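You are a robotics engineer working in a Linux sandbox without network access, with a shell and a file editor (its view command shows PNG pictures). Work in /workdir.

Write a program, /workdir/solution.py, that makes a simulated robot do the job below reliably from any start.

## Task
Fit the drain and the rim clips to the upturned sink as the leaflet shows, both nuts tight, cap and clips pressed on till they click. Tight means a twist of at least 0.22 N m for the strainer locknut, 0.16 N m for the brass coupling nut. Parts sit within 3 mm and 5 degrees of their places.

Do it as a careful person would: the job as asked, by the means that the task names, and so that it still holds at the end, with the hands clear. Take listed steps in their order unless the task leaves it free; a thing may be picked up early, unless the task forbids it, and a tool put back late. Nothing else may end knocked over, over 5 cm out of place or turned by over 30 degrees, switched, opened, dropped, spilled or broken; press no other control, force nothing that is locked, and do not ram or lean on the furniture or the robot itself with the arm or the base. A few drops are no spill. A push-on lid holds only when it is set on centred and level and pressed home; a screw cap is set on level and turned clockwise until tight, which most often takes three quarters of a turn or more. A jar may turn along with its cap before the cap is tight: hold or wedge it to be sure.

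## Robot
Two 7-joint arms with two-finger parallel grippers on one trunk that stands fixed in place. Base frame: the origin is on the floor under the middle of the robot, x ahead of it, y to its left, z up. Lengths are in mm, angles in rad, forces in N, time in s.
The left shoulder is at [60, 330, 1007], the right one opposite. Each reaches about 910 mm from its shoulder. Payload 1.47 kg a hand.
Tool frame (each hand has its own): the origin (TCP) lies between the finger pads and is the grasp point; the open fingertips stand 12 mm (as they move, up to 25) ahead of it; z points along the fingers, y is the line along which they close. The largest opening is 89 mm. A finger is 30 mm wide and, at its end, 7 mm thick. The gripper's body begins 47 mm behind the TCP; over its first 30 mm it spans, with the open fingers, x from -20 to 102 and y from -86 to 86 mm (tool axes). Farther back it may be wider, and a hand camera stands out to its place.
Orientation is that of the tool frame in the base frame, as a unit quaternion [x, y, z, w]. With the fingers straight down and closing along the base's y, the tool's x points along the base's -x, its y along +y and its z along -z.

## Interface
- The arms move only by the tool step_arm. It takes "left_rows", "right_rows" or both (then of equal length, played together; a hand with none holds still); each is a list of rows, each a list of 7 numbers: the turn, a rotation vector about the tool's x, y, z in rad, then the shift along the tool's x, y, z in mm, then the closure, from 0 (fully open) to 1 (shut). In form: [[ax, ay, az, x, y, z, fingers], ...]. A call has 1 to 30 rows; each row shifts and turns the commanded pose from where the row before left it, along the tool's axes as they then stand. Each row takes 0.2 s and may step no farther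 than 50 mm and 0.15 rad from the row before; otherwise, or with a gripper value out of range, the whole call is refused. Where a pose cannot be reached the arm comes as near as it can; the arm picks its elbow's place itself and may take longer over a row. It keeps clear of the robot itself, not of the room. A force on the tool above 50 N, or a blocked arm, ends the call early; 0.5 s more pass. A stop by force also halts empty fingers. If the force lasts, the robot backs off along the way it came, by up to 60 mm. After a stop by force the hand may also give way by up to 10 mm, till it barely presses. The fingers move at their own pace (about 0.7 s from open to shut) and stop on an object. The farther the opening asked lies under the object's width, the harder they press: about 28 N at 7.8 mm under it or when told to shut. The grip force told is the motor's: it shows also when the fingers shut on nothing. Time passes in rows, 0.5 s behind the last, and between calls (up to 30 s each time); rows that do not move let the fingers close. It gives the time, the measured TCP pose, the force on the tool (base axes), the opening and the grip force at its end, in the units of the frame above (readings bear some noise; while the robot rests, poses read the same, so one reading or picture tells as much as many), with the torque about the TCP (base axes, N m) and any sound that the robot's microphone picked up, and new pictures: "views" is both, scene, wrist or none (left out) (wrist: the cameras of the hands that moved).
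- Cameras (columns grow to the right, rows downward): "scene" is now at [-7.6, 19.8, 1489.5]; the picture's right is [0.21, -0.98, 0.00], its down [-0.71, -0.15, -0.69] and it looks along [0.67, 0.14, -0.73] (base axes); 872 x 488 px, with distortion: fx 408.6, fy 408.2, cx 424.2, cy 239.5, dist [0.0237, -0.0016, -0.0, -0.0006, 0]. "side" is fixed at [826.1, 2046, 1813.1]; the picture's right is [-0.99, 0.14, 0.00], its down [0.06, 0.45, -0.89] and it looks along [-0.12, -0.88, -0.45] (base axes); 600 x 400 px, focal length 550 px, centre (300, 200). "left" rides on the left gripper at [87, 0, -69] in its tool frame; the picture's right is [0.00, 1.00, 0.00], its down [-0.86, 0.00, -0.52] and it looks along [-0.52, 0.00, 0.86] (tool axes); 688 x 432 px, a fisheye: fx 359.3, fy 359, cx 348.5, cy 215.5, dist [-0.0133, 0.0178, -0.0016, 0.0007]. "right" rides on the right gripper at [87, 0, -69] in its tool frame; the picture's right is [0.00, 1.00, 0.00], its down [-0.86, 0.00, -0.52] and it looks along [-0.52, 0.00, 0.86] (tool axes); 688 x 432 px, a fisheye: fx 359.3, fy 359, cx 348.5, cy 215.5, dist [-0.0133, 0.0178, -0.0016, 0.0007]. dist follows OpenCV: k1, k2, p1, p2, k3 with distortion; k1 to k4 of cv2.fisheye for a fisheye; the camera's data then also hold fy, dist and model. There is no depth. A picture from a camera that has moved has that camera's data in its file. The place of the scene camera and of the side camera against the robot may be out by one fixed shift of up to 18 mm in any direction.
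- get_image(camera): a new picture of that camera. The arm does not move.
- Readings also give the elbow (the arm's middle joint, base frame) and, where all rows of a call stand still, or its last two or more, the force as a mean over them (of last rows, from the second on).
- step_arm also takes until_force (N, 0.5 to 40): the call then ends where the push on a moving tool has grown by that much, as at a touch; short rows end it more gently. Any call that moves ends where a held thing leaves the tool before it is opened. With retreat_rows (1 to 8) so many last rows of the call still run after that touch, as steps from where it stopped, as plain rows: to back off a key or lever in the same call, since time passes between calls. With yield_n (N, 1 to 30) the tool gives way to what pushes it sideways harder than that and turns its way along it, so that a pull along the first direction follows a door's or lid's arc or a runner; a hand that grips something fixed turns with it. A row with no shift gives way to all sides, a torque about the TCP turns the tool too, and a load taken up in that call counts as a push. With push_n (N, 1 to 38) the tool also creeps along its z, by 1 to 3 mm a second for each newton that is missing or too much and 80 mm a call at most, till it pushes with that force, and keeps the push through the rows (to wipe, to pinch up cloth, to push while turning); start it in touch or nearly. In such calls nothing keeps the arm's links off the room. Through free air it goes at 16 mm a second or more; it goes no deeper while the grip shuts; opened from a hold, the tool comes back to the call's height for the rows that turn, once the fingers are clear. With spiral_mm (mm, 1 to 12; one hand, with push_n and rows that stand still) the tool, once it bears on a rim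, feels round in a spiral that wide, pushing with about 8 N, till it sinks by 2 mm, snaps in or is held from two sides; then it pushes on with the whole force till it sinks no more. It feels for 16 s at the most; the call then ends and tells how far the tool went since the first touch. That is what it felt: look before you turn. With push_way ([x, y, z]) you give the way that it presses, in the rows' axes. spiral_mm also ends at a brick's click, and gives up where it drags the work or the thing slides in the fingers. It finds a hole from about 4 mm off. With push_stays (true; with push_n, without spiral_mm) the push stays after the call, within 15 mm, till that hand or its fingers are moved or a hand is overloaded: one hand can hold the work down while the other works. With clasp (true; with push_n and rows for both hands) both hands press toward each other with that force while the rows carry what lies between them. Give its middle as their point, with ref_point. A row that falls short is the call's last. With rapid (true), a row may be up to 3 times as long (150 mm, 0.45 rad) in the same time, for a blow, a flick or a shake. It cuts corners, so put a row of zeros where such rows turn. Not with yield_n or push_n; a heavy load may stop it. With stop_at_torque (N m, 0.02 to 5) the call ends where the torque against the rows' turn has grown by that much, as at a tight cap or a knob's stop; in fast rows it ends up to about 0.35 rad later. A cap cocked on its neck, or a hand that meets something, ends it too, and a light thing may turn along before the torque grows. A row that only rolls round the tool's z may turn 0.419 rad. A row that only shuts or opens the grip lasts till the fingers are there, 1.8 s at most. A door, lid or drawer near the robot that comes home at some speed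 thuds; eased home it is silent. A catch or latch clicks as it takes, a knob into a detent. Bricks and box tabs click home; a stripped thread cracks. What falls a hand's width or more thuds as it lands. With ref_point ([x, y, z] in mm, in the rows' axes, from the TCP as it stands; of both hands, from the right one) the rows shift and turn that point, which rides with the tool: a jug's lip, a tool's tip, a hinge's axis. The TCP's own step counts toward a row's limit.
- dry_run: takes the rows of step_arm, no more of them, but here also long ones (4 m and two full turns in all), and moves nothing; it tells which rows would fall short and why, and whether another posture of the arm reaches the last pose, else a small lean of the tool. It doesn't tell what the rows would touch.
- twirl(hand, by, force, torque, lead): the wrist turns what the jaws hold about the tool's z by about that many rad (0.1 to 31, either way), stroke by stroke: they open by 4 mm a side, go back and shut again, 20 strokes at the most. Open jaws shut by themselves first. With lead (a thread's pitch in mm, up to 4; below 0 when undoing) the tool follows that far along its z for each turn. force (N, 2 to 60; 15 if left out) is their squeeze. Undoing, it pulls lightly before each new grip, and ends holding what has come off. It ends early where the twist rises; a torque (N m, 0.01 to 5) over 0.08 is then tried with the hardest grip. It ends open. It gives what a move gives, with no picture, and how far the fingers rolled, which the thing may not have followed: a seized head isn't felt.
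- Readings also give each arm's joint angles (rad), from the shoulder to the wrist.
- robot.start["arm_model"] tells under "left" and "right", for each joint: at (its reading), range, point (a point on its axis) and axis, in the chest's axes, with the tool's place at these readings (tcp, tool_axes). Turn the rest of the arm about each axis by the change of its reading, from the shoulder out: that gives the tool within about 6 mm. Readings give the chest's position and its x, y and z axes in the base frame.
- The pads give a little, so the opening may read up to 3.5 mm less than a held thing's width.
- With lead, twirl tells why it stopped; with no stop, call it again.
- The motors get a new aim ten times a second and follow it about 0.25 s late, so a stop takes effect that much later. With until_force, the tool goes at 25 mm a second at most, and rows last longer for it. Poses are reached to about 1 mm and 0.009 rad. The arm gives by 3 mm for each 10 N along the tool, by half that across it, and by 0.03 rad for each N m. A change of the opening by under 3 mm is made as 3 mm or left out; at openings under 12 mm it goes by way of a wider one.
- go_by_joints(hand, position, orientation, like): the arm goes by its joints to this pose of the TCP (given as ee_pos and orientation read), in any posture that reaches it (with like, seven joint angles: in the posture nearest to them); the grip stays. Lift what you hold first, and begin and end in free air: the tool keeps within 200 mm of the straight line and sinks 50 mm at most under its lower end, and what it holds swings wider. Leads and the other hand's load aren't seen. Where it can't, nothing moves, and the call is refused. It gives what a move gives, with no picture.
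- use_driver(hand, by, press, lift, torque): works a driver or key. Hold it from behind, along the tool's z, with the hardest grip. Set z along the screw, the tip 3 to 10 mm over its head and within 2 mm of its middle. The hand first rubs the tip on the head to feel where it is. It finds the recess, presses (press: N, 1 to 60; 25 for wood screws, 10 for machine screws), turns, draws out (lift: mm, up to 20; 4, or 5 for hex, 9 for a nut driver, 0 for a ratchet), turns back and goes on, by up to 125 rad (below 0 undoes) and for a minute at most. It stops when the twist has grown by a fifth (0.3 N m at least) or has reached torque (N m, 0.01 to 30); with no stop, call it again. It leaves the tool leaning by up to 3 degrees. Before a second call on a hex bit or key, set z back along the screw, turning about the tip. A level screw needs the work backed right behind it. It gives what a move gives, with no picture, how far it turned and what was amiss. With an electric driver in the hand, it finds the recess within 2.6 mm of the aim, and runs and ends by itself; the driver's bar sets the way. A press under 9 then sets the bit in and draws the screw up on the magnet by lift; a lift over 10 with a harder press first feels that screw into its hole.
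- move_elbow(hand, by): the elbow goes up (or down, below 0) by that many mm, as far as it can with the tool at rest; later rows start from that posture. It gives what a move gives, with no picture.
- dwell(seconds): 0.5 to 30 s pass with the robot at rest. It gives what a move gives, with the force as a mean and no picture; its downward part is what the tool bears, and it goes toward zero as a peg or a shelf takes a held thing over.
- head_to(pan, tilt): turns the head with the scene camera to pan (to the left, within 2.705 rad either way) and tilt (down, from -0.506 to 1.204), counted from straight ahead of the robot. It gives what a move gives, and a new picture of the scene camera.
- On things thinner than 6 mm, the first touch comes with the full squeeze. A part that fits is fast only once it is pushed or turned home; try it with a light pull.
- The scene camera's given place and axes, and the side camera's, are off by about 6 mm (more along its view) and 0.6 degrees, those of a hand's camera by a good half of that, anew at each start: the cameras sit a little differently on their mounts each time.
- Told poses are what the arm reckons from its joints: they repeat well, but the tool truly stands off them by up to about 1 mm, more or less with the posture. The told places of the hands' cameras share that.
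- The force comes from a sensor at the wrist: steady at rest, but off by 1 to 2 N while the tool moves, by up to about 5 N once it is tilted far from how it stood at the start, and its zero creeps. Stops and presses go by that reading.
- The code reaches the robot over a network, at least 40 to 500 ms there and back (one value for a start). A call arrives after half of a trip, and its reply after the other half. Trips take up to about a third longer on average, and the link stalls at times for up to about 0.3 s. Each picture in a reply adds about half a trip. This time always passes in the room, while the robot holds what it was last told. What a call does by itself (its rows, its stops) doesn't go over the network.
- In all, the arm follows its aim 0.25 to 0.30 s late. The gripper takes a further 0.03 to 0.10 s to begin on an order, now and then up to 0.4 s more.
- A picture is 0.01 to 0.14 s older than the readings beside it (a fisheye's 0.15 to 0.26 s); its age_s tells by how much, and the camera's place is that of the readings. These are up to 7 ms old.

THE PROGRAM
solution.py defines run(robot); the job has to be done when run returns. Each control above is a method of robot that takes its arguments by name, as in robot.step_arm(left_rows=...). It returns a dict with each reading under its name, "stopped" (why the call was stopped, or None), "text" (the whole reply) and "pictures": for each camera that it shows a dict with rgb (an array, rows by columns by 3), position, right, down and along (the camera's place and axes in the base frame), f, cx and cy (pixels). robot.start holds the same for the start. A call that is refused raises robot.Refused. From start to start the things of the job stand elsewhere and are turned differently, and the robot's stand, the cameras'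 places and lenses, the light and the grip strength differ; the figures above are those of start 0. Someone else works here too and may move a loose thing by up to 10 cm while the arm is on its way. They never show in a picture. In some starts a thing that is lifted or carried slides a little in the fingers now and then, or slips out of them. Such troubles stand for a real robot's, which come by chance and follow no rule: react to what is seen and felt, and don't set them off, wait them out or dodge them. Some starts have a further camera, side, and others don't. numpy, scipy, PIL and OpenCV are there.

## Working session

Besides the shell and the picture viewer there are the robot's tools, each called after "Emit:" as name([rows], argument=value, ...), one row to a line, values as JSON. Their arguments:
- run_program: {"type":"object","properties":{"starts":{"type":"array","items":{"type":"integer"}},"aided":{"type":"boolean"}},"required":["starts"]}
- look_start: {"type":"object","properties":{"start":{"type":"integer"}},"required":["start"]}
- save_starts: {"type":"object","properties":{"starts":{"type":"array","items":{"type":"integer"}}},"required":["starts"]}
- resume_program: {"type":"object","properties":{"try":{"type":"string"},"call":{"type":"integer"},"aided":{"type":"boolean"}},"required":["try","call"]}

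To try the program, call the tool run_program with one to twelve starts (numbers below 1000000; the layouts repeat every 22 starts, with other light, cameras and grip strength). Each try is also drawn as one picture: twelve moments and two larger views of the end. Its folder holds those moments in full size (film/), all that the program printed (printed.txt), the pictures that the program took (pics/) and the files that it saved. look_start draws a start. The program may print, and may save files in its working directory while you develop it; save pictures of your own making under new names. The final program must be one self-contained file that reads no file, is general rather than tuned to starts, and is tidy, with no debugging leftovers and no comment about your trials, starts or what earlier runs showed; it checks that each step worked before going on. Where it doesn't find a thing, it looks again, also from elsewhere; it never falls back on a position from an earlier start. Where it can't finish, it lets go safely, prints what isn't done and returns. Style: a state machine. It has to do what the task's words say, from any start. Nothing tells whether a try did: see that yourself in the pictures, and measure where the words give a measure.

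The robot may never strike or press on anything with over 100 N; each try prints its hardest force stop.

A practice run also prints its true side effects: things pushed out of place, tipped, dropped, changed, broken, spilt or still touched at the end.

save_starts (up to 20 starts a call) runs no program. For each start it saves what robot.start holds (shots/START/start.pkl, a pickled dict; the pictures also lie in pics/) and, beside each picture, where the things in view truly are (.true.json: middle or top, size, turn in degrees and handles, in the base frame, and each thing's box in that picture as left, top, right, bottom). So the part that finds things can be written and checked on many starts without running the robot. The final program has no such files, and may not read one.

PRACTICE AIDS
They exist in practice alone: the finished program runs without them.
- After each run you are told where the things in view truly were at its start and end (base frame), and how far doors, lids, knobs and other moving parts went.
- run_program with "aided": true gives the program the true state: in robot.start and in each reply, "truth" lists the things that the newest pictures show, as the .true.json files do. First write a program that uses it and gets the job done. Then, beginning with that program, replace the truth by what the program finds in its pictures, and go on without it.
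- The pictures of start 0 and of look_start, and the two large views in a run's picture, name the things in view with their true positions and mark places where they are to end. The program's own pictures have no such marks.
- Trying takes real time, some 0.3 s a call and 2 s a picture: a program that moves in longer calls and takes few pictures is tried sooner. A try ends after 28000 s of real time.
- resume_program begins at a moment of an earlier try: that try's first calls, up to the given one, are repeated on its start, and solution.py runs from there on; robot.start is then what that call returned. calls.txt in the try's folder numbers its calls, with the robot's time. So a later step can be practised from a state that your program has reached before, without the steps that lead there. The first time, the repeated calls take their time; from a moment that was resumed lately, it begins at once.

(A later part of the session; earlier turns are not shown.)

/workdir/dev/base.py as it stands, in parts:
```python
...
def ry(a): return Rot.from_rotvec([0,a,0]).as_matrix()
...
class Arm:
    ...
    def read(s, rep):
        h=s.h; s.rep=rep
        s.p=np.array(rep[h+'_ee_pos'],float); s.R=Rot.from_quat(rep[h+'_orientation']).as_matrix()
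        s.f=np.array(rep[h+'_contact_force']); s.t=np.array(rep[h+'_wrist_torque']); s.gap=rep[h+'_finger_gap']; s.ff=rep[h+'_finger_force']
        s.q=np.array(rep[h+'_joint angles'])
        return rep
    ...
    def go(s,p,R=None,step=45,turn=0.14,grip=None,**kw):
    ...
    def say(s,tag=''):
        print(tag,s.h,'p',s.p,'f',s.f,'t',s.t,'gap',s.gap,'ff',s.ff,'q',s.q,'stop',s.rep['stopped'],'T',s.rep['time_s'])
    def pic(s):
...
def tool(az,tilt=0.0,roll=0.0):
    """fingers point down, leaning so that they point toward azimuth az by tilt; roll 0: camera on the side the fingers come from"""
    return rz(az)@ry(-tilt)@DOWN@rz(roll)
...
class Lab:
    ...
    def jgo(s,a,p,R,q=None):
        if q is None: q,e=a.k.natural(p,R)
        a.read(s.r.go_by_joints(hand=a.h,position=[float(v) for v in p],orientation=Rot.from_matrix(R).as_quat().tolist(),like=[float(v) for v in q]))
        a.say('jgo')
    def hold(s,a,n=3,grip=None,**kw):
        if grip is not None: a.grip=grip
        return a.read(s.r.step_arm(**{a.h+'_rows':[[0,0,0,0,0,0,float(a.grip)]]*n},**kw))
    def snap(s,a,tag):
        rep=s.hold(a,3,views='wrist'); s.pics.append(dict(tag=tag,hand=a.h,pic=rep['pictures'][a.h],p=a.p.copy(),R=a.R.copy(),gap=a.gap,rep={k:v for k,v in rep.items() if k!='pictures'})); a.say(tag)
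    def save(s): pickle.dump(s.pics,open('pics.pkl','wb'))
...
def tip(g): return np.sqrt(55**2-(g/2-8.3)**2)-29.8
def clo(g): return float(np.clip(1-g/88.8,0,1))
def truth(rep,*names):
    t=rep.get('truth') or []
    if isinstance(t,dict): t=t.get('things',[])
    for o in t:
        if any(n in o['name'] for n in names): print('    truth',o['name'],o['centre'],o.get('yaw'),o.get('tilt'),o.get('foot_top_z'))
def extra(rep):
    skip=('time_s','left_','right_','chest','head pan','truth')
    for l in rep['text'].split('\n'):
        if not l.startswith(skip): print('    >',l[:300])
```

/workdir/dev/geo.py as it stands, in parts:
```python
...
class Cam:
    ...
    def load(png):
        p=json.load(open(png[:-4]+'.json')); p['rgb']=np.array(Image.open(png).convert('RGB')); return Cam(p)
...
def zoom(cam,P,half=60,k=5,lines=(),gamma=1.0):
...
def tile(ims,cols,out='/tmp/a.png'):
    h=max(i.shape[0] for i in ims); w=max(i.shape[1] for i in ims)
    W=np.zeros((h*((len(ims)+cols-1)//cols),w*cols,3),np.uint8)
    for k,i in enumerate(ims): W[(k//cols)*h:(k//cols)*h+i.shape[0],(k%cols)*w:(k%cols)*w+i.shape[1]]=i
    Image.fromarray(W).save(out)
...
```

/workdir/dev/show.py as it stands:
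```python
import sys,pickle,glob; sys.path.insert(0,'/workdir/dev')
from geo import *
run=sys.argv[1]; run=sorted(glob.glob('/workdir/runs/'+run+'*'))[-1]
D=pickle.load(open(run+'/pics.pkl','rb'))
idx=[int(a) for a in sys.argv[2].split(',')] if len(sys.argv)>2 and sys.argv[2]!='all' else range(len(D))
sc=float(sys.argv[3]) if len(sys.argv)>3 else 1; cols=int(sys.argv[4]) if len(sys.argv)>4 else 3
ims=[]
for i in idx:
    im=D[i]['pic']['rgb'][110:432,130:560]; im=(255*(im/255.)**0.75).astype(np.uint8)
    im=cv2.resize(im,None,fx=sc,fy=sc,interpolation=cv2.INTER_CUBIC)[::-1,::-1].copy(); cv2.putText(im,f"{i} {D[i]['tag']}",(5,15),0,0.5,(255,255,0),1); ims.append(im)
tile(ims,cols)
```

View /tmp/a.png

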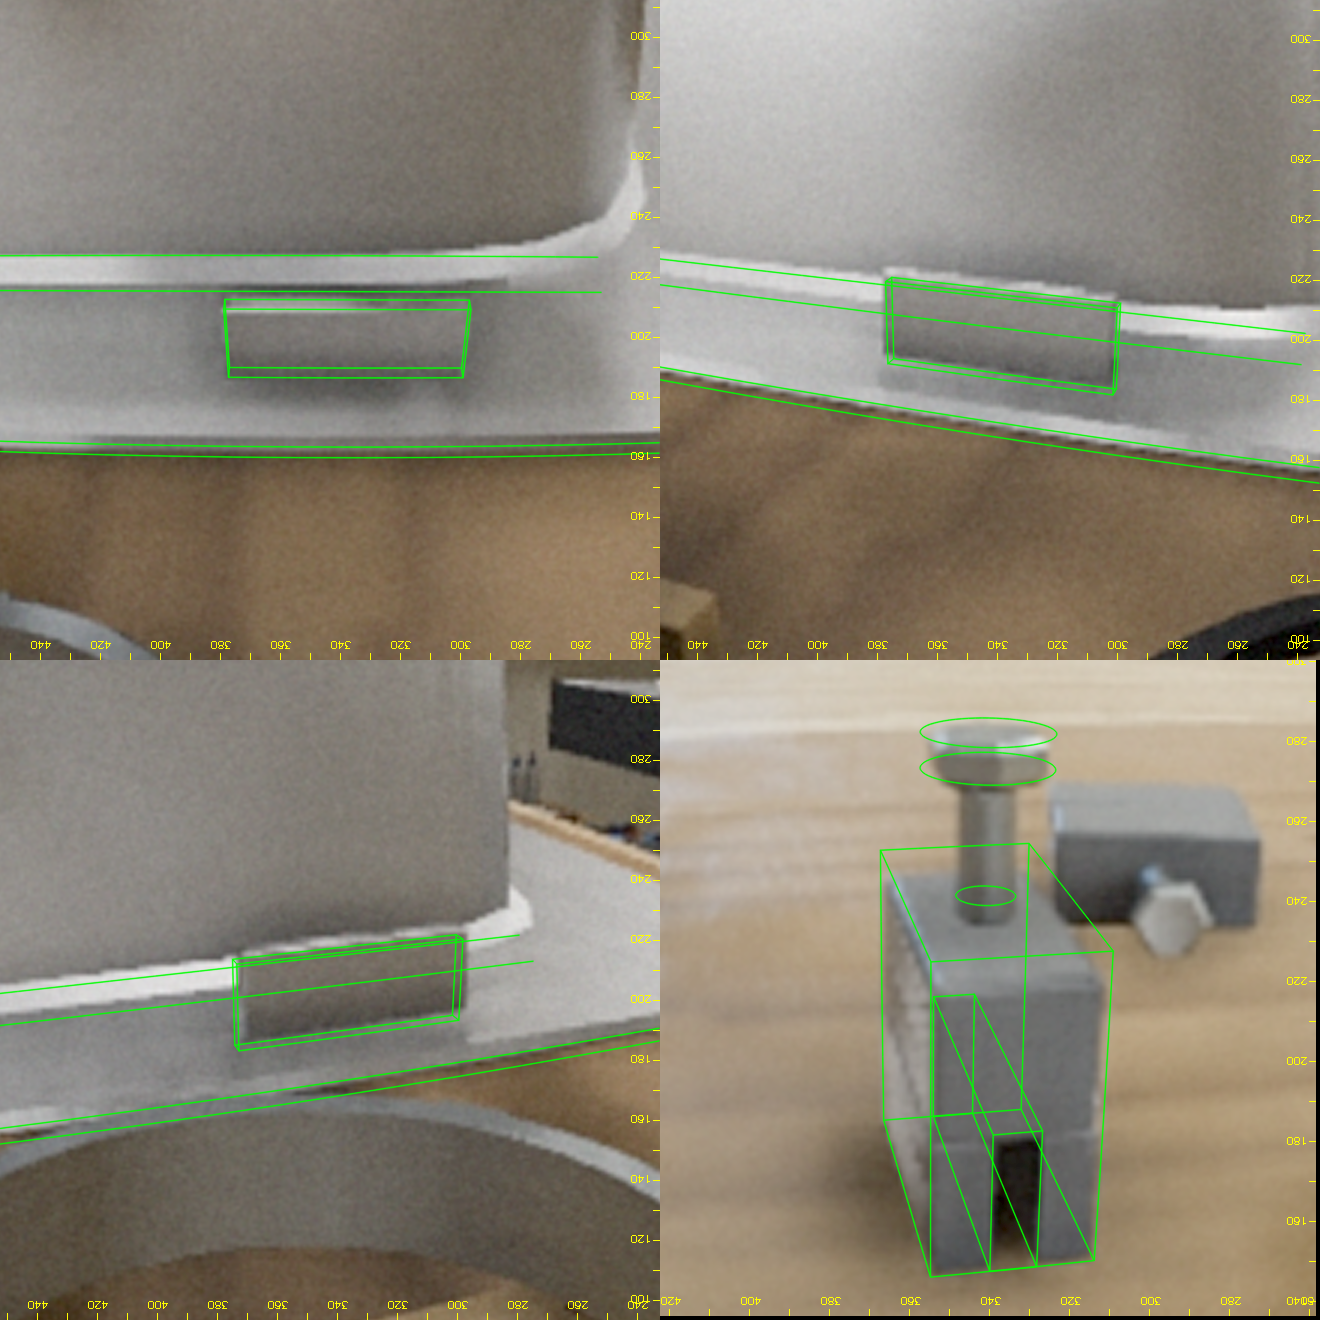

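```bash
cd /workdir; python3 - <<'E'
s=open('dev/base.py').read()
s=s.replace("""'ff',s.ff,'q',s.q,'stop',s.rep['stopped'],'T',s.rep['time_s'])""","""'ff',s.ff,*(['q',s.q] if 'q' in tag else []),'STOP' if s.rep['stopped'] else '','T',s.rep['time_s'])""")
s=s.replace("if not l.startswith(skip): print","if not l.startswith(skip) and 'joints allow' not in l and 'commanded pose now' not in l: print")
s=s.replace("def truth(rep,*names):","def truth(rep,*names,near=None):").replace("if any(n in o['name'] for n in names):","if any(n in o['name'] for n in names) and (near is None or np.linalg.norm(np.array(o['centre'])-near)<70):")
open('dev/base.py','w').write(s)
E
cat > dev/e5.py <<'E'
d=np.radians
def fine(B,a,p,T):
    a.go(p,T); B.hold(a,1); a.go(p,T); B.hold(a,1)
def spiral(B,a,n,mm):
    way=a.R.T@[0,0,-1.]
    B.hold(a,3,push_n=n,spiral_mm=mm,push_way=[float(v) for v in way]); a.say('spiral'); extra(a.rep)
def expA(B):
    L=B.L; T=tool(d(180)); B.jgo(L,[540,345,950],T); xy=(589.6,344.3); dr=(709.5,129.5)
    L.go([*xy,820],T,grip=clo(72))
    for g in (51,46,40):
        L.go([*xy,778.5],T,step=20,grip=clo(72))
        B.hold(L,1,clo(g)); L.say('g')
        L.go([*xy,797],T,step=4); B.snap(L,'lift%d'%g); truth(L.rep,'gasket')
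        t=[o for o in L.rep['truth'] if 'gasket' in o['name']]
        if t and t[0]['centre'][2]>772: break
        B.hold(L,1,clo(72))
    L.go([*xy,940],T,step=15); L.go([*dr,940],T,step=30); L.go([*dr,920],T); B.snap(L,'over'); truth(L.rep,'gasket')
    L.go([*dr,905],T,step=4,until_force=3); B.snap(L,'on'); truth(L.rep,'gasket')
    B.hold(L,1,clo(72)); B.snap(L,'open'); truth(L.rep,'gasket')
def expB(B):
    L,R=B.L,B.R; T=tool(d(180)); dr=(709.5,129.5); xy=(684.6,436.3)
    B.jgo(L,[560,400,950],T); L.go([*xy,830],T,grip=clo(52)); z=764.5+tip(33); fine(B,L,[*xy,z],T); B.hold(L,1,clo(20)); L.say('grip')
    L.go([*xy,945],T); L.go([*dr,945],T); fine(B,L,[*dr,z+141],T); B.snap(L,'over washer'); truth(L.rep,'washer')
    L.go([*dr,z+130],T,step=1.5,until_force=4); B.hold(L,1); print('washer bottom',L.p[2]-z+760)
    if L.p[2]-z+760>896.3: spiral(B,L,8,3)
    B.hold(L,1,clo(50)); L.go([*dr,945],T); B.snap(L,'washer left'); truth(L.rep,'washer'); L.go([560,330,980],T,grip=0)
    B.jgo(R,[520,-250,960],tool(d(180)))
    Tp=tool(d(60),d(60),np.pi); Td=tool(d(45),d(60),np.pi); dr=np.array([710,130.])
    R.go([560,-250,900],Tp); R.say('q')
    def fetch(name,xy,zg,dia):
        G=np.array([*xy,zg])-13*Tp[:,2]
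        R.go(G-Tp[:,2]*45+[0,0,70],Tp,grip=clo(dia+20)); R.go(G-Tp[:,2]*45,Tp); R.go(G,Tp,step=15); fine(B,R,G,Tp); B.hold(R,1,clo(dia-12)); R.say('grip q')
        R.go(G*[1,1,0]+[0,0,1000],Tp)
        return lambda zb: np.array([*dr,zb+zg-752])-13*Td[:,2]
    at=fetch('tail',(684.8,-85),805,38); R.go(at(935),Td); fine(B,R,at(910),Td); B.snap(R,'over tail q'); truth(R.rep,'tail','washer')
    R.go(at(892),Td,step=1.5,until_force=4); B.hold(R,1); zb=R.p[2]-at(0)[2]; print('tail bottom',zb)
    if zb>901: spiral(B,R,8,3)
    B.hold(R,1,clo(58)); B.snap(R,'tail on'); truth(R.rep,'tail','washer'); R.go(R.p-Td[:,2]*60,Td); R.go([560,-150,1000],Tp)
    at=fetch('brass',(589.8,-177),770,55); R.go(at(990),Td); fine(B,R,at(978),Td); B.snap(R,'over nut'); truth(R.rep,'tail','brass')
    R.go(at(950),Td,step=1.5,until_force=4); B.hold(R,1); zb=R.p[2]-at(0)[2]; print('nut bottom',zb)
    if zb>953: spiral(B,R,6,3)
    R.go(R.p*[1,1,0]+at(880)*[0,0,1],Td,step=5,until_force=4); B.snap(R,'nut on'); print('nut bottom',R.p[2]-at(0)[2]); truth(R.rep,'tail','brass')
    B.hold(R,1,clo(75)); R.go(R.p-Td[:,2]*60,Td); R.go([560,-150,1000],Tp)
    L.go([620,130,945],T); L.go([709.5,129.5,945],T,step=20,until_force=5,grip=clo(70)); L.say('in'); L.go([709.5,129.5,905],T,step=2,until_force=4); B.snap(L,'palm'); truth(L.rep,'tail','brass')
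def expC(B,dx,lean):
    R=B.R; T=tool(d(90),d(60),np.pi); c=np.array([685,-177,752.]); Q=ry(-d(lean))
    B.jgo(R,[560,-260,950],tool(d(-180)))
    off=np.array([0,0,19])-T[:,2]*14
    R.go(c+off-T[:,2]*30+[0,0,60],T,grip=clo(50)); R.go(c+off-T[:,2]*30,T,step=20); fine(B,R,c+off,T); B.hold(R,1,1.0); R.say('held q')
    R.go(c+off+[0,0,50],T,step=20); off=Q@off; T=Q@T; x=710+dx
    R.go(np.array([x,-40,802])+off,T); fine(B,R,np.array([x,-4,772])+off,T); B.snap(R,'over q'); truth(R.rep,'clip',near=R.p)
    for f in (4,12,22,35):
        R.go(np.array([x,-4,742])+off,T,step=1.5,until_force=f); extra(R.rep); B.hold(R,1); print('bottom at',R.p-off); R.say('push')
        if 'click' in R.rep['text'] or (R.p-off)[2]<756: break
    B.snap(R,'pushed'); truth(R.rep,'clip',near=R.p)
    B.hold(R,1,clo(45)); R.go(R.p-T[:,2]*40,T,step=20); B.snap(R,'left'); truth(R.rep,'clip',near=R.p)
def run(robot):
    B=Lab(robot); x=robot.start['left_ee_pos'][0]
    try: {367:expA,379:expB,332:lambda B:expC(B,-60,0),479:lambda B:expC(B,60,5)}[round(x)](B)
    finally: B.save()
E
cat dev/base.py dev/e5.py > solution.py
```

```text
(no output)
```

Emit:
run_program(starts=[0,1,7,15], aided=true)

```text
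start 0: the program ran to its end; ended at 44 s after 25 calls; force stops 0; side effects: none; picture: runs/008_start0/film.png
truly, at the start (base frame, mm): rubber drain gasket middle [590.0, 345.0, 762.0], turned -90.0 degrees; fiber friction ring middle [590.0, 437.0, 761.0], turned -90.0 degrees; flanged tailpiece washer middle [685.0, 437.0, 766.0], turned -90.0 degrees; chrome tailpiece middle [764.0, -78.0, 789.0], turned -62.0 degrees; strainer locknut middle [685.0, 345.0, 766.0], turned -90.0 degrees; brass coupling nut middle [590.0, -177.0, 760.0], turned -90.0 degrees; pipe dust cap middle [590.0, -85.0, 760.0], turned -90.0 degrees; sink rim clip middle [779.0, 425.0, 759.0], turned -31.0 degrees; sink rim clip middle [570.0, 562.0, 759.0], turned 90.0 degrees; sink rim clip middle [705.0, -292.0, 759.0], turned -113.0 degrees; sink rim clip middle [765.0, -134.0, 759.0], turned 110.0 degrees; upturned bar sink middle [710.0, 130.0, 824.0], turned -90.0 degrees; sink kit board middle [710.0, 130.0, 750.0], turned -90.0 degrees
truly, at the end (base frame, mm): rubber drain gasket middle [590.0, 347.0, 762.0], turned -89.0 degrees; fiber friction ring middle [590.0, 437.0, 761.0], turned -90.0 degrees; flanged tailpiece washer middle [685.0, 437.0, 766.0], turned -90.0 degrees; chrome tailpiece middle [764.0, -78.0, 789.0], turned -62.0 degrees; strainer locknut middle [685.0, 345.0, 766.0], turned -90.0 degrees; brass coupling nut middle [590.0, -177.0, 760.0], turned -90.0 degrees; pipe dust cap middle [590.0, -85.0, 760.0], turned -90.0 degrees; sink rim clip middle [779.0, 425.0, 759.0], turned -31.0 degrees; sink rim clip middle [570.0, 562.0, 759.0], turned 90.0 degrees; sink rim clip middle [705.0, -292.0, 759.0], turned -113.0 degrees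; sink rim clip middle [765.0, -134.0, 759.0], turned 110.0 degrees; upturned bar sink middle [710.0, 130.0, 824.0], turned -90.0 degrees; sink kit board middle [710.0, 130.0, 750.0], turned -90.0 degrees; sink leaflet middle [1008.0, 103.0, 873.0], turned -92.0 degrees
jgo left p [539.8 344.7 950.3] f [-0.2 -0.2 -0.4] t [ 0.03 -0.02  0.  ] gap 88.8 ff 0.1  T 3.9
g left p [590.  344.8 779.3] f [-0.5  0.3  0.4] t [ 0.01 -0.03  0.  ] gap 51.5 ff 0.8  T 8.8
lift51 left p [589.4 344.3 796.4] f [-0.2 -0.2 -0.3] t [ 0.05 -0.02 -0.01] gap 50.8 ff 0.0  T 12.4
    truth rubber drain gasket [590.0, 345.0, 762.0] -90.0 0 [760.0, 764.0]
g left p [589.1 344.5 778.1] f [-0.4  0.2  0.4] t [ 0.01 -0.04  0.  ] gap 46.5 ff 0.4  T 16.9
lift46 left p [590.1 344.5 797.3] f [-0.4  0.  -0.2] t [-0.01 -0.06  0.  ] gap 45.9 ff 0.2  T 20.3
    truth rubber drain gasket [590.0, 345.0, 762.0] -89.0 0 [760.0, 764.0]
g left p [589.5 344.1 779.2] f [0.  0.2 0.3] t [-0.01 -0.04  0.  ] gap 40.3 ff 1.2  T 24.6
lift40 left p [589.3 344.2 796.5] f [-0.2 -0.1 -0.4] t [ 0.02 -0.03  0.  ] gap 39.9 ff 0.0  T 28.0
    truth rubber drain gasket [590.0, 347.0, 762.0] -89.0 0 [760.0, 764.0]
over left p [709.5 128.6 919.4] f [-0.2  0.  -0.2] t [ 0.   -0.04  0.  ] gap 71.9 ff 0.0  T 38.0
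    truth rubber drain gasket [590.0, 347.0, 762.0] -89.0 0 [760.0, 764.0]
on left p [709.2 129.9 905.2] f [-0.3  0.  -0.1] t [ 0.01 -0.05  0.  ] gap 71.9 ff 0.1  T 41.4
    truth rubber drain gasket [590.0, 347.0, 762.0] -89.0 0 [760.0, 764.0]
open left p [709.2 129.9 905.2] f [-0.4 -0.1  0. ] t [ 0.02 -0.05  0.  ] gap 71.9 ff 0.1  T 44.1
    truth rubber drain gasket [590.0, 347.0, 762.0] -89.0 0 [760.0, 764.0]

start 1: the program ran to its end; ended at 158 s after 71 calls; force stops 0; side effects: sink pipe is still touched; picture: runs/008_start1/film.png
truly, at the start (base frame, mm): rubber drain gasket middle [590.0, 345.0, 762.0], turned -90.0 degrees; fiber friction ring middle [590.0, 437.0, 761.0], turned -90.0 degrees; flanged tailpiece washer middle [685.0, 437.0, 766.0], turned -90.0 degrees; chrome tailpiece middle [685.0, -85.0, 789.0], turned -90.0 degrees; strainer locknut middle [685.0, 345.0, 766.0], turned -90.0 degrees; brass coupling nut middle [590.0, -177.0, 760.0], turned -90.0 degrees; pipe dust cap middle [590.0, -85.0, 760.0], turned -90.0 degrees; sink rim clip middle [686.0, 512.0, 759.0], turned 148.0 degrees; sink rim clip middle [669.0, 540.0, 759.0], turned -41.0 degrees; sink rim clip middle [763.0, -219.0, 759.0], turned -35.0 degrees; sink rim clip middle [762.0, -116.0, 759.0], turned -154.0 degrees
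truly, at the end (base frame, mm): rubber drain gasket middle [590.0, 345.0, 762.0], turned -90.0 degrees; fiber friction ring middle [590.0, 437.0, 761.0], turned -90.0 degrees; flanged tailpiece washer middle [708.0, 127.0, 901.0], turned -88.0 degrees; chrome tailpiece middle [712.0, 129.0, 943.0], turned -105.0 degrees; strainer locknut middle [685.0, 345.0, 766.0], turned -90.0 degrees; brass coupling nut middle [709.0, 128.0, 904.0], turned -105.0 degrees; pipe dust cap middle [590.0, -85.0, 760.0], turned -90.0 degrees; sink rim clip middle [686.0, 512.0, 759.0], turned 147.0 degrees; sink rim clip middle [669.0, 540.0, 759.0], turned -40.0 degrees; sink rim clip middle [762.0, -219.0, 759.0], turned -35.0 degrees; sink rim clip middle [762.0, -116.0, 759.0], turned -154.0 degrees; upturned bar sink middle [709.0, 128.0, 824.0], turned -90.0 degrees; sink kit board middle [710.0, 130.0, 750.0], turned -90.0 degrees; sink leaflet middle [1053.0, 249.0, 873.0], turned -87.0 degrees
 [ 0.01  0.13 -0.16  2.34  1.51  0.96 -2.36]  T 43.7
grip q right p [679.  -94.6 812.3] f [ 0.2 -0.1  0.1] t [ 0.01 -0.01  0.02] gap 37.6 ff 27.6 q [ 0.19  0.66  0.02  1.82  1.77  0.72 -2.37]  T 54.6
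over tail q right p [702.  121.7 970.3] f [ 0.4 -0.3 -0.5] t [0.02 0.04 0.06] gap 37.6 ff 27.3 q [ 0.62  0.7   0.1   1.4   1.47  0.05 -1.57]  T 66.3
    truth flanged tailpiece washer [710.0, 130.0, 900.0] -90.0 0 [894.0, 906.0]
    truth chrome tailpiece [711.0, 129.0, 947.0] -105.0 0 [909.0, 984.0]
tail bottom 907.2
spiral right p [701.6 120.9 966. ] f [4.  5.7 6.5] t [ 0.34 -0.17  0.01] gap 37.2 ff 28.1  T 87.4
    > the right tool went since the first touch: [-0.6, -0.9, -0.9]
tail on right p [701.7 121.3 966.2] f [ 0.3 -0.1  0.2] t [0.   0.04 0.04] gap 57.6 ff 0.0  T 91.2
    truth flanged tailpiece washer [709.0, 127.0, 900.0] -86.0 0 [894.0, 906.0]
    truth chrome tailpiece [712.0, 130.0, 943.0] -103.0 3 [904.0, 982.0]
grip q right p [ 583.8 -187.9  777. ] f [ 0.  -0.2 -0.3] t [0.09 0.01 0.04] gap 54.3 ff 27.8 q [ 0.03  0.51 -0.02  2.2   1.82  0.89 -2.65]  T 107.3
over nut right p [ 702.5  122.  1002.1] f [ 0.4 -0.4 -1.1] t [0.05 0.03 0.08] gap 54.3 ff 27.5  T 119.5
    truth flanged tailpiece washer [709.0, 127.0, 900.0] -86.0 0 [894.0, 906.0]
    truth chrome tailpiece [712.0, 130.0, 943.0] -103.0 3 [904.0, 982.0]
    truth brass coupling nut [712.0, 130.0, 985.0] -105.0 0 [977.0, 994.0]
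nut bottom 966.4
spiral right p [703.5 119.2 922. ] f [0.2 0.7 0.7] t [0.07 0.08 0.08] gap 54.3 ff 28.2 STOP T 137.2
    > the right tool went since the first touch: [1.3, -2.5, -68.6]
    > stopped in row 3 (right hand): it sank and bears again, or is held from two sides; the commanded pose is now the measured one
nut on right p [703.5 119.3 922.1] f [ 0.3 -0.3  0.5] t [0.04 0.07 0.05] gap 54.3 ff 28.1  T 140.1
nut bottom 897.6
    truth flanged tailpiece washer [710.0, 127.0, 901.0] -90.0 4 [893.0, 910.0]
    truth chrome tailpiece [717.0, 129.0, 943.0] -106.0 8 [903.0, 984.0]
    truth brass coupling nut [713.0, 128.0, 905.0] -106.0 1 [896.0, 915.0]
in left p [709.8 128.8 945.6] f [-0.1  0.   0.1] t [ 0.   -0.02  0.  ] gap 69.9 ff 0.0  T 153.7
palm left p [710.1 128.7 934.6] f [ 0.1 -0.2  0.8] t [ 0.05  0.01 -0.01] gap 69.9 ff 0.0  T 157.9
    truth flanged tailpiece washer [708.0, 127.0, 901.0] -88.0 2 [894.0, 908.0]
    truth chrome tailpiece [712.0, 129.0, 943.0] -105.0 3 [904.0, 982.0]
    truth brass coupling nut [709.0, 128.0, 904.0] -105.0 0 [895.0, 912.0]

start 7: the program ran to its end; ended at 39 s after 27 calls; force stops 0; side effects: none; picture: runs/008_start7/film.png
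truly, at the start (base frame, mm): rubber drain gasket middle [590.0, 345.0, 762.0], turned -90.0 degrees; fiber friction ring middle [590.0, 437.0, 761.0], turned -90.0 degrees; flanged tailpiece washer middle [685.0, 437.0, 766.0], turned -90.0 degrees; chrome tailpiece middle [761.0, -115.0, 789.0], turned 142.0 degrees; strainer locknut middle [685.0, 345.0, 766.0], turned -90.0 degrees; brass coupling nut middle [590.0, -177.0, 760.0], turned -90.0 degrees; pipe dust cap middle [590.0, -85.0, 760.0], turned -90.0 degrees; sink rim clip middle [732.0, 426.0, 759.0], turned -159.0 degrees; sink rim clip middle [698.0, 561.0, 759.0], turned 101.0 degrees; sink rim clip middle [751.0, -214.0, 759.0], turned 168.0 degrees; sink rim clip middle [685.0, -177.0, 773.0], turned -90.0 degrees; upturned bar sink middle [710.0, 130.0, 824.0], turned -90.0 degrees
truly, at the end (base frame, mm): rubber drain gasket middle [590.0, 345.0, 762.0], turned -90.0 degrees; fiber friction ring middle [590.0, 437.0, 761.0], turned -90.0 degrees; flanged tailpiece washer middle [685.0, 437.0, 766.0], turned -90.0 degrees; chrome tailpiece middle [761.0, -115.0, 789.0], turned 142.0 degrees; strainer locknut middle [685.0, 345.0, 766.0], turned -90.0 degrees; brass coupling nut middle [590.0, -177.0, 760.0], turned -90.0 degrees; pipe dust cap middle [590.0, -85.0, 760.0], turned -90.0 degrees; sink rim clip middle [733.0, 426.0, 759.0], turned -159.0 degrees; sink rim clip middle [698.0, 561.0, 759.0], turned 101.0 degrees; sink rim clip middle [751.0, -214.0, 759.0], turned 168.0 degrees; sink rim clip middle [651.0, -4.0, 777.0], turned -90.0 degrees; upturned bar sink middle [711.0, 131.0, 824.0], turned -90.0 degrees; sink kit board middle [710.0, 130.0, 750.0], turned -90.0 degrees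; short toe kick middle [817.0, 27.0, 419.0], turned -90.0 degrees; care kit leaflet middle [754.0, -332.0, 538.0], turned -90.0 degrees; sink leaflet middle [1055.0, 148.0, 873.0], turned -93.0 degrees
jgo right p [ 559.8 -259.9  949.6] f [0.1 0.  0.1] t [0.   0.02 0.  ] gap 88.8 ff 0.1  T 3.8
held q right p [ 685.5 -189.1  777.8] f [ 0.2 -0.1 -0.2] t [0.05 0.02 0.01] gap 28.0 ff 28.0 q [-0.28  0.99  0.3   1.39  0.9   1.13 -2.22]  T 13.4
over q right p [649.7 -16.3 798.3] f [ 0.  -0.4 -0.2] t [0.03 0.01 0.  ] gap 28.0 ff 27.6 q [-0.07  0.9   0.41  1.55  1.05  0.85 -2.19]  T 20.8
    truth sink rim clip [650.0, -4.0, 794.0] -90.0 1 [773.0, 815.0]
bottom at [650.3   -4.48 765.8 ]
push right p [650.3 -16.6 791.8] f [ 0.2 -0.2  0.2] t [ 0.06 -0.01  0.01] gap 28.0 ff 27.3  T 23.9
bottom at [650.3   -4.48 765.8 ]
push right p [650.3 -16.6 791.8] f [-0.3 -0.5  0.5] t [ 0.02 -0.01 -0.01] gap 28.0 ff 28.5  T 26.5
bottom at [650.1   -3.58 765.5 ]
push right p [650.1 -15.7 791.5] f [0.9 0.6 3.1] t [ 0.07  0.02 -0.03] gap 28.0 ff 27.7  T 30.0
bottom at [649.6   -3.78 765.3 ]
push right p [649.6 -15.9 791.3] f [0.4 1.  3.1] t [ 0.1  -0.07 -0.04] gap 28.0 ff 27.5  T 34.5
pushed right p [649.6 -15.9 791.3] f [0.6 1.1 3. ] t [ 0.08 -0.07 -0.03] gap 28.0 ff 27.6  T 35.8
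    truth sink rim clip [650.0, -4.0, 787.0] -90.0 1 [766.0, 808.0]
left right p [649.8 -51.1 810.4] f [-0.1 -0.2  0. ] t [ 0.02  0.   -0.01] gap 45.2 ff 0.1  T 39.1
    truth sink rim clip [651.0, -4.0, 777.0] -90.0 0 [756.0, 798.0]

start 15: the program ran to its end; ended at 44 s after 27 calls; force stops 0; side effects: none; picture: runs/008_start15/film.png
truly, at the start (base frame, mm): rubber drain gasket middle [590.0, 345.0, 762.0], turned -90.0 degrees; fiber friction ring middle [590.0, 437.0, 761.0], turned -90.0 degrees; flanged tailpiece washer middle [685.0, 437.0, 766.0], turned -90.0 degrees; chrome tailpiece middle [685.0, -85.0, 789.0], turned -90.0 degrees; strainer locknut middle [685.0, 345.0, 766.0], turned -90.0 degrees; brass coupling nut middle [590.0, -177.0, 760.0], turned -90.0 degrees; pipe dust cap middle [746.0, -173.0, 760.0], turned -153.0 degrees; sink rim clip middle [559.0, 540.0, 759.0], turned -88.0 degrees; sink rim clip middle [754.0, 336.0, 759.0], turned -178.0 degrees; sink rim clip middle [628.0, -248.0, 759.0], turned 114.0 degrees; sink rim clip middle [685.0, -177.0, 773.0], turned -90.0 degrees; upturned bar sink middle [710.0, 130.0, 824.0], turned -90.0 degrees
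truly, at the end (base frame, mm): rubber drain gasket middle [590.0, 345.0, 762.0], turned -90.0 degrees; fiber friction ring middle [590.0, 437.0, 761.0], turned -90.0 degrees; flanged tailpiece washer middle [685.0, 437.0, 766.0], turned -90.0 degrees; chrome tailpiece middle [675.0, -105.0, 789.0], turned -108.0 degrees; strainer locknut middle [685.0, 345.0, 766.0], turned -90.0 degrees; brass coupling nut middle [590.0, -177.0, 760.0], turned -90.0 degrees; pipe dust cap middle [746.0, -173.0, 760.0], turned -153.0 degrees; sink rim clip middle [559.0, 540.0, 759.0], turned -88.0 degrees; sink rim clip middle [754.0, 336.0, 759.0], turned -178.0 degrees; sink rim clip middle [628.0, -248.0, 759.0], turned 114.0 degrees; sink rim clip middle [775.0, -5.0, 776.0], turned -90.0 degrees; upturned bar sink middle [710.0, 130.0, 824.0], turned -90.0 degrees; sink kit board middle [710.0, 130.0, 750.0], turned -90.0 degrees; short toe kick middle [817.0, 27.0, 419.0], turned -90.0 degrees; sink leaflet middle [1023.0, 239.0, 873.0], turned -95.0 degrees; floor seal strip middle [817.0, -30.0, 384.0], turned -90.0 degrees
jgo right p [ 560.2 -260.6  949.6] f [0.1 0.1 0.2] t [0.   0.02 0.  ] gap 88.9 ff 0.0  T 3.8
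held q right p [ 685.5 -189.6  777.6] f [ 0.   0.  -0.1] t [ 0.02 -0.01 -0.01] gap 27.9 ff 28.1 q [-0.28  0.99  0.29  1.39  0.91  1.13 -2.23]  T 13.5
over q right p [771.6 -14.3 812.7] f [ 7.5  4.9 30.7] t [-1.28  2.14 -0.04] gap 27.9 ff 28.0 q [ 0.07  1.32  0.34  0.73  0.82  1.05 -1.89]  T 21.1
    truth sink rim clip [772.0, -2.0, 808.0] -91.0 4 [786.0, 830.0]
bottom at [773.97  -1.48 786.3 ]
push right p [771.7 -13.6 812.2] f [ 0.  -0.1  0. ] t [0.   0.01 0.  ] gap 27.9 ff 27.7  T 23.4
bottom at [773.17  -2.48 767.7 ]
push right p [770.9 -14.6 793.6] f [0.1 0.2 0.3] t [ 0.01  0.01 -0.02] gap 27.9 ff 27.9  T 29.0
bottom at [773.27  -2.88 767.4 ]
push right p [771.  -15.  793.3] f [0.2 0.1 0.1] t [0.   0.02 0.02] gap 27.9 ff 27.8  T 33.3
bottom at [773.57  -3.38 766.8 ]
push right p [771.3 -15.5 792.7] f [-6.8 -1.4 26.8] t [0.23 0.49 0.07] gap 28.4 ff 27.6  T 38.4
pushed right p [771.4 -15.5 792.7] f [-6.6 -1.2 26.6] t [0.25 0.48 0.06] gap 28.4 ff 27.8  T 39.6
    truth sink rim clip [772.0, -2.0, 789.0] -90.0 4 [767.0, 811.0]
left right p [766.2 -50.6 789.4] f [-0.1  0.  -0.1] t [ 0.02 -0.01 -0.02] gap 45.1 ff 0.1  T 44.2
    truth sink rim clip [775.0, -5.0, 776.0] -90.0 0 [755.0, 797.0]
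```

```bash
cd /workdir; python3 dev/show.py 008_start1 0,1,2,3,4,5 1.4; cp /tmp/a.png /tmp/b.png; python3 - <<'E'
import sys,pickle; sys.path.insert(0,'dev')
from geo import *
ims=[]
for r,idx in (('008_start0',(0,2)),('008_start7',(0,2))):
    D=pickle.load(open(f'runs/{r}/pics.pkl','rb'))
    for i in idx: ims.append(zoom(Cam(D[i]['pic']),(345,270),110,2,[],0.6)[::-1,::-1])
tile(ims,4)
E
```

```text
Traceback (most recent call last):
  File "/workdir/dev/show.py", line 9, in <module>
    im=D[i]['pic']['rgb'][110:432,130:560]; im=(255*(im/255.)**0.75).astype(np.uint8)
       ~^^^
IndexError: list index out of range
```

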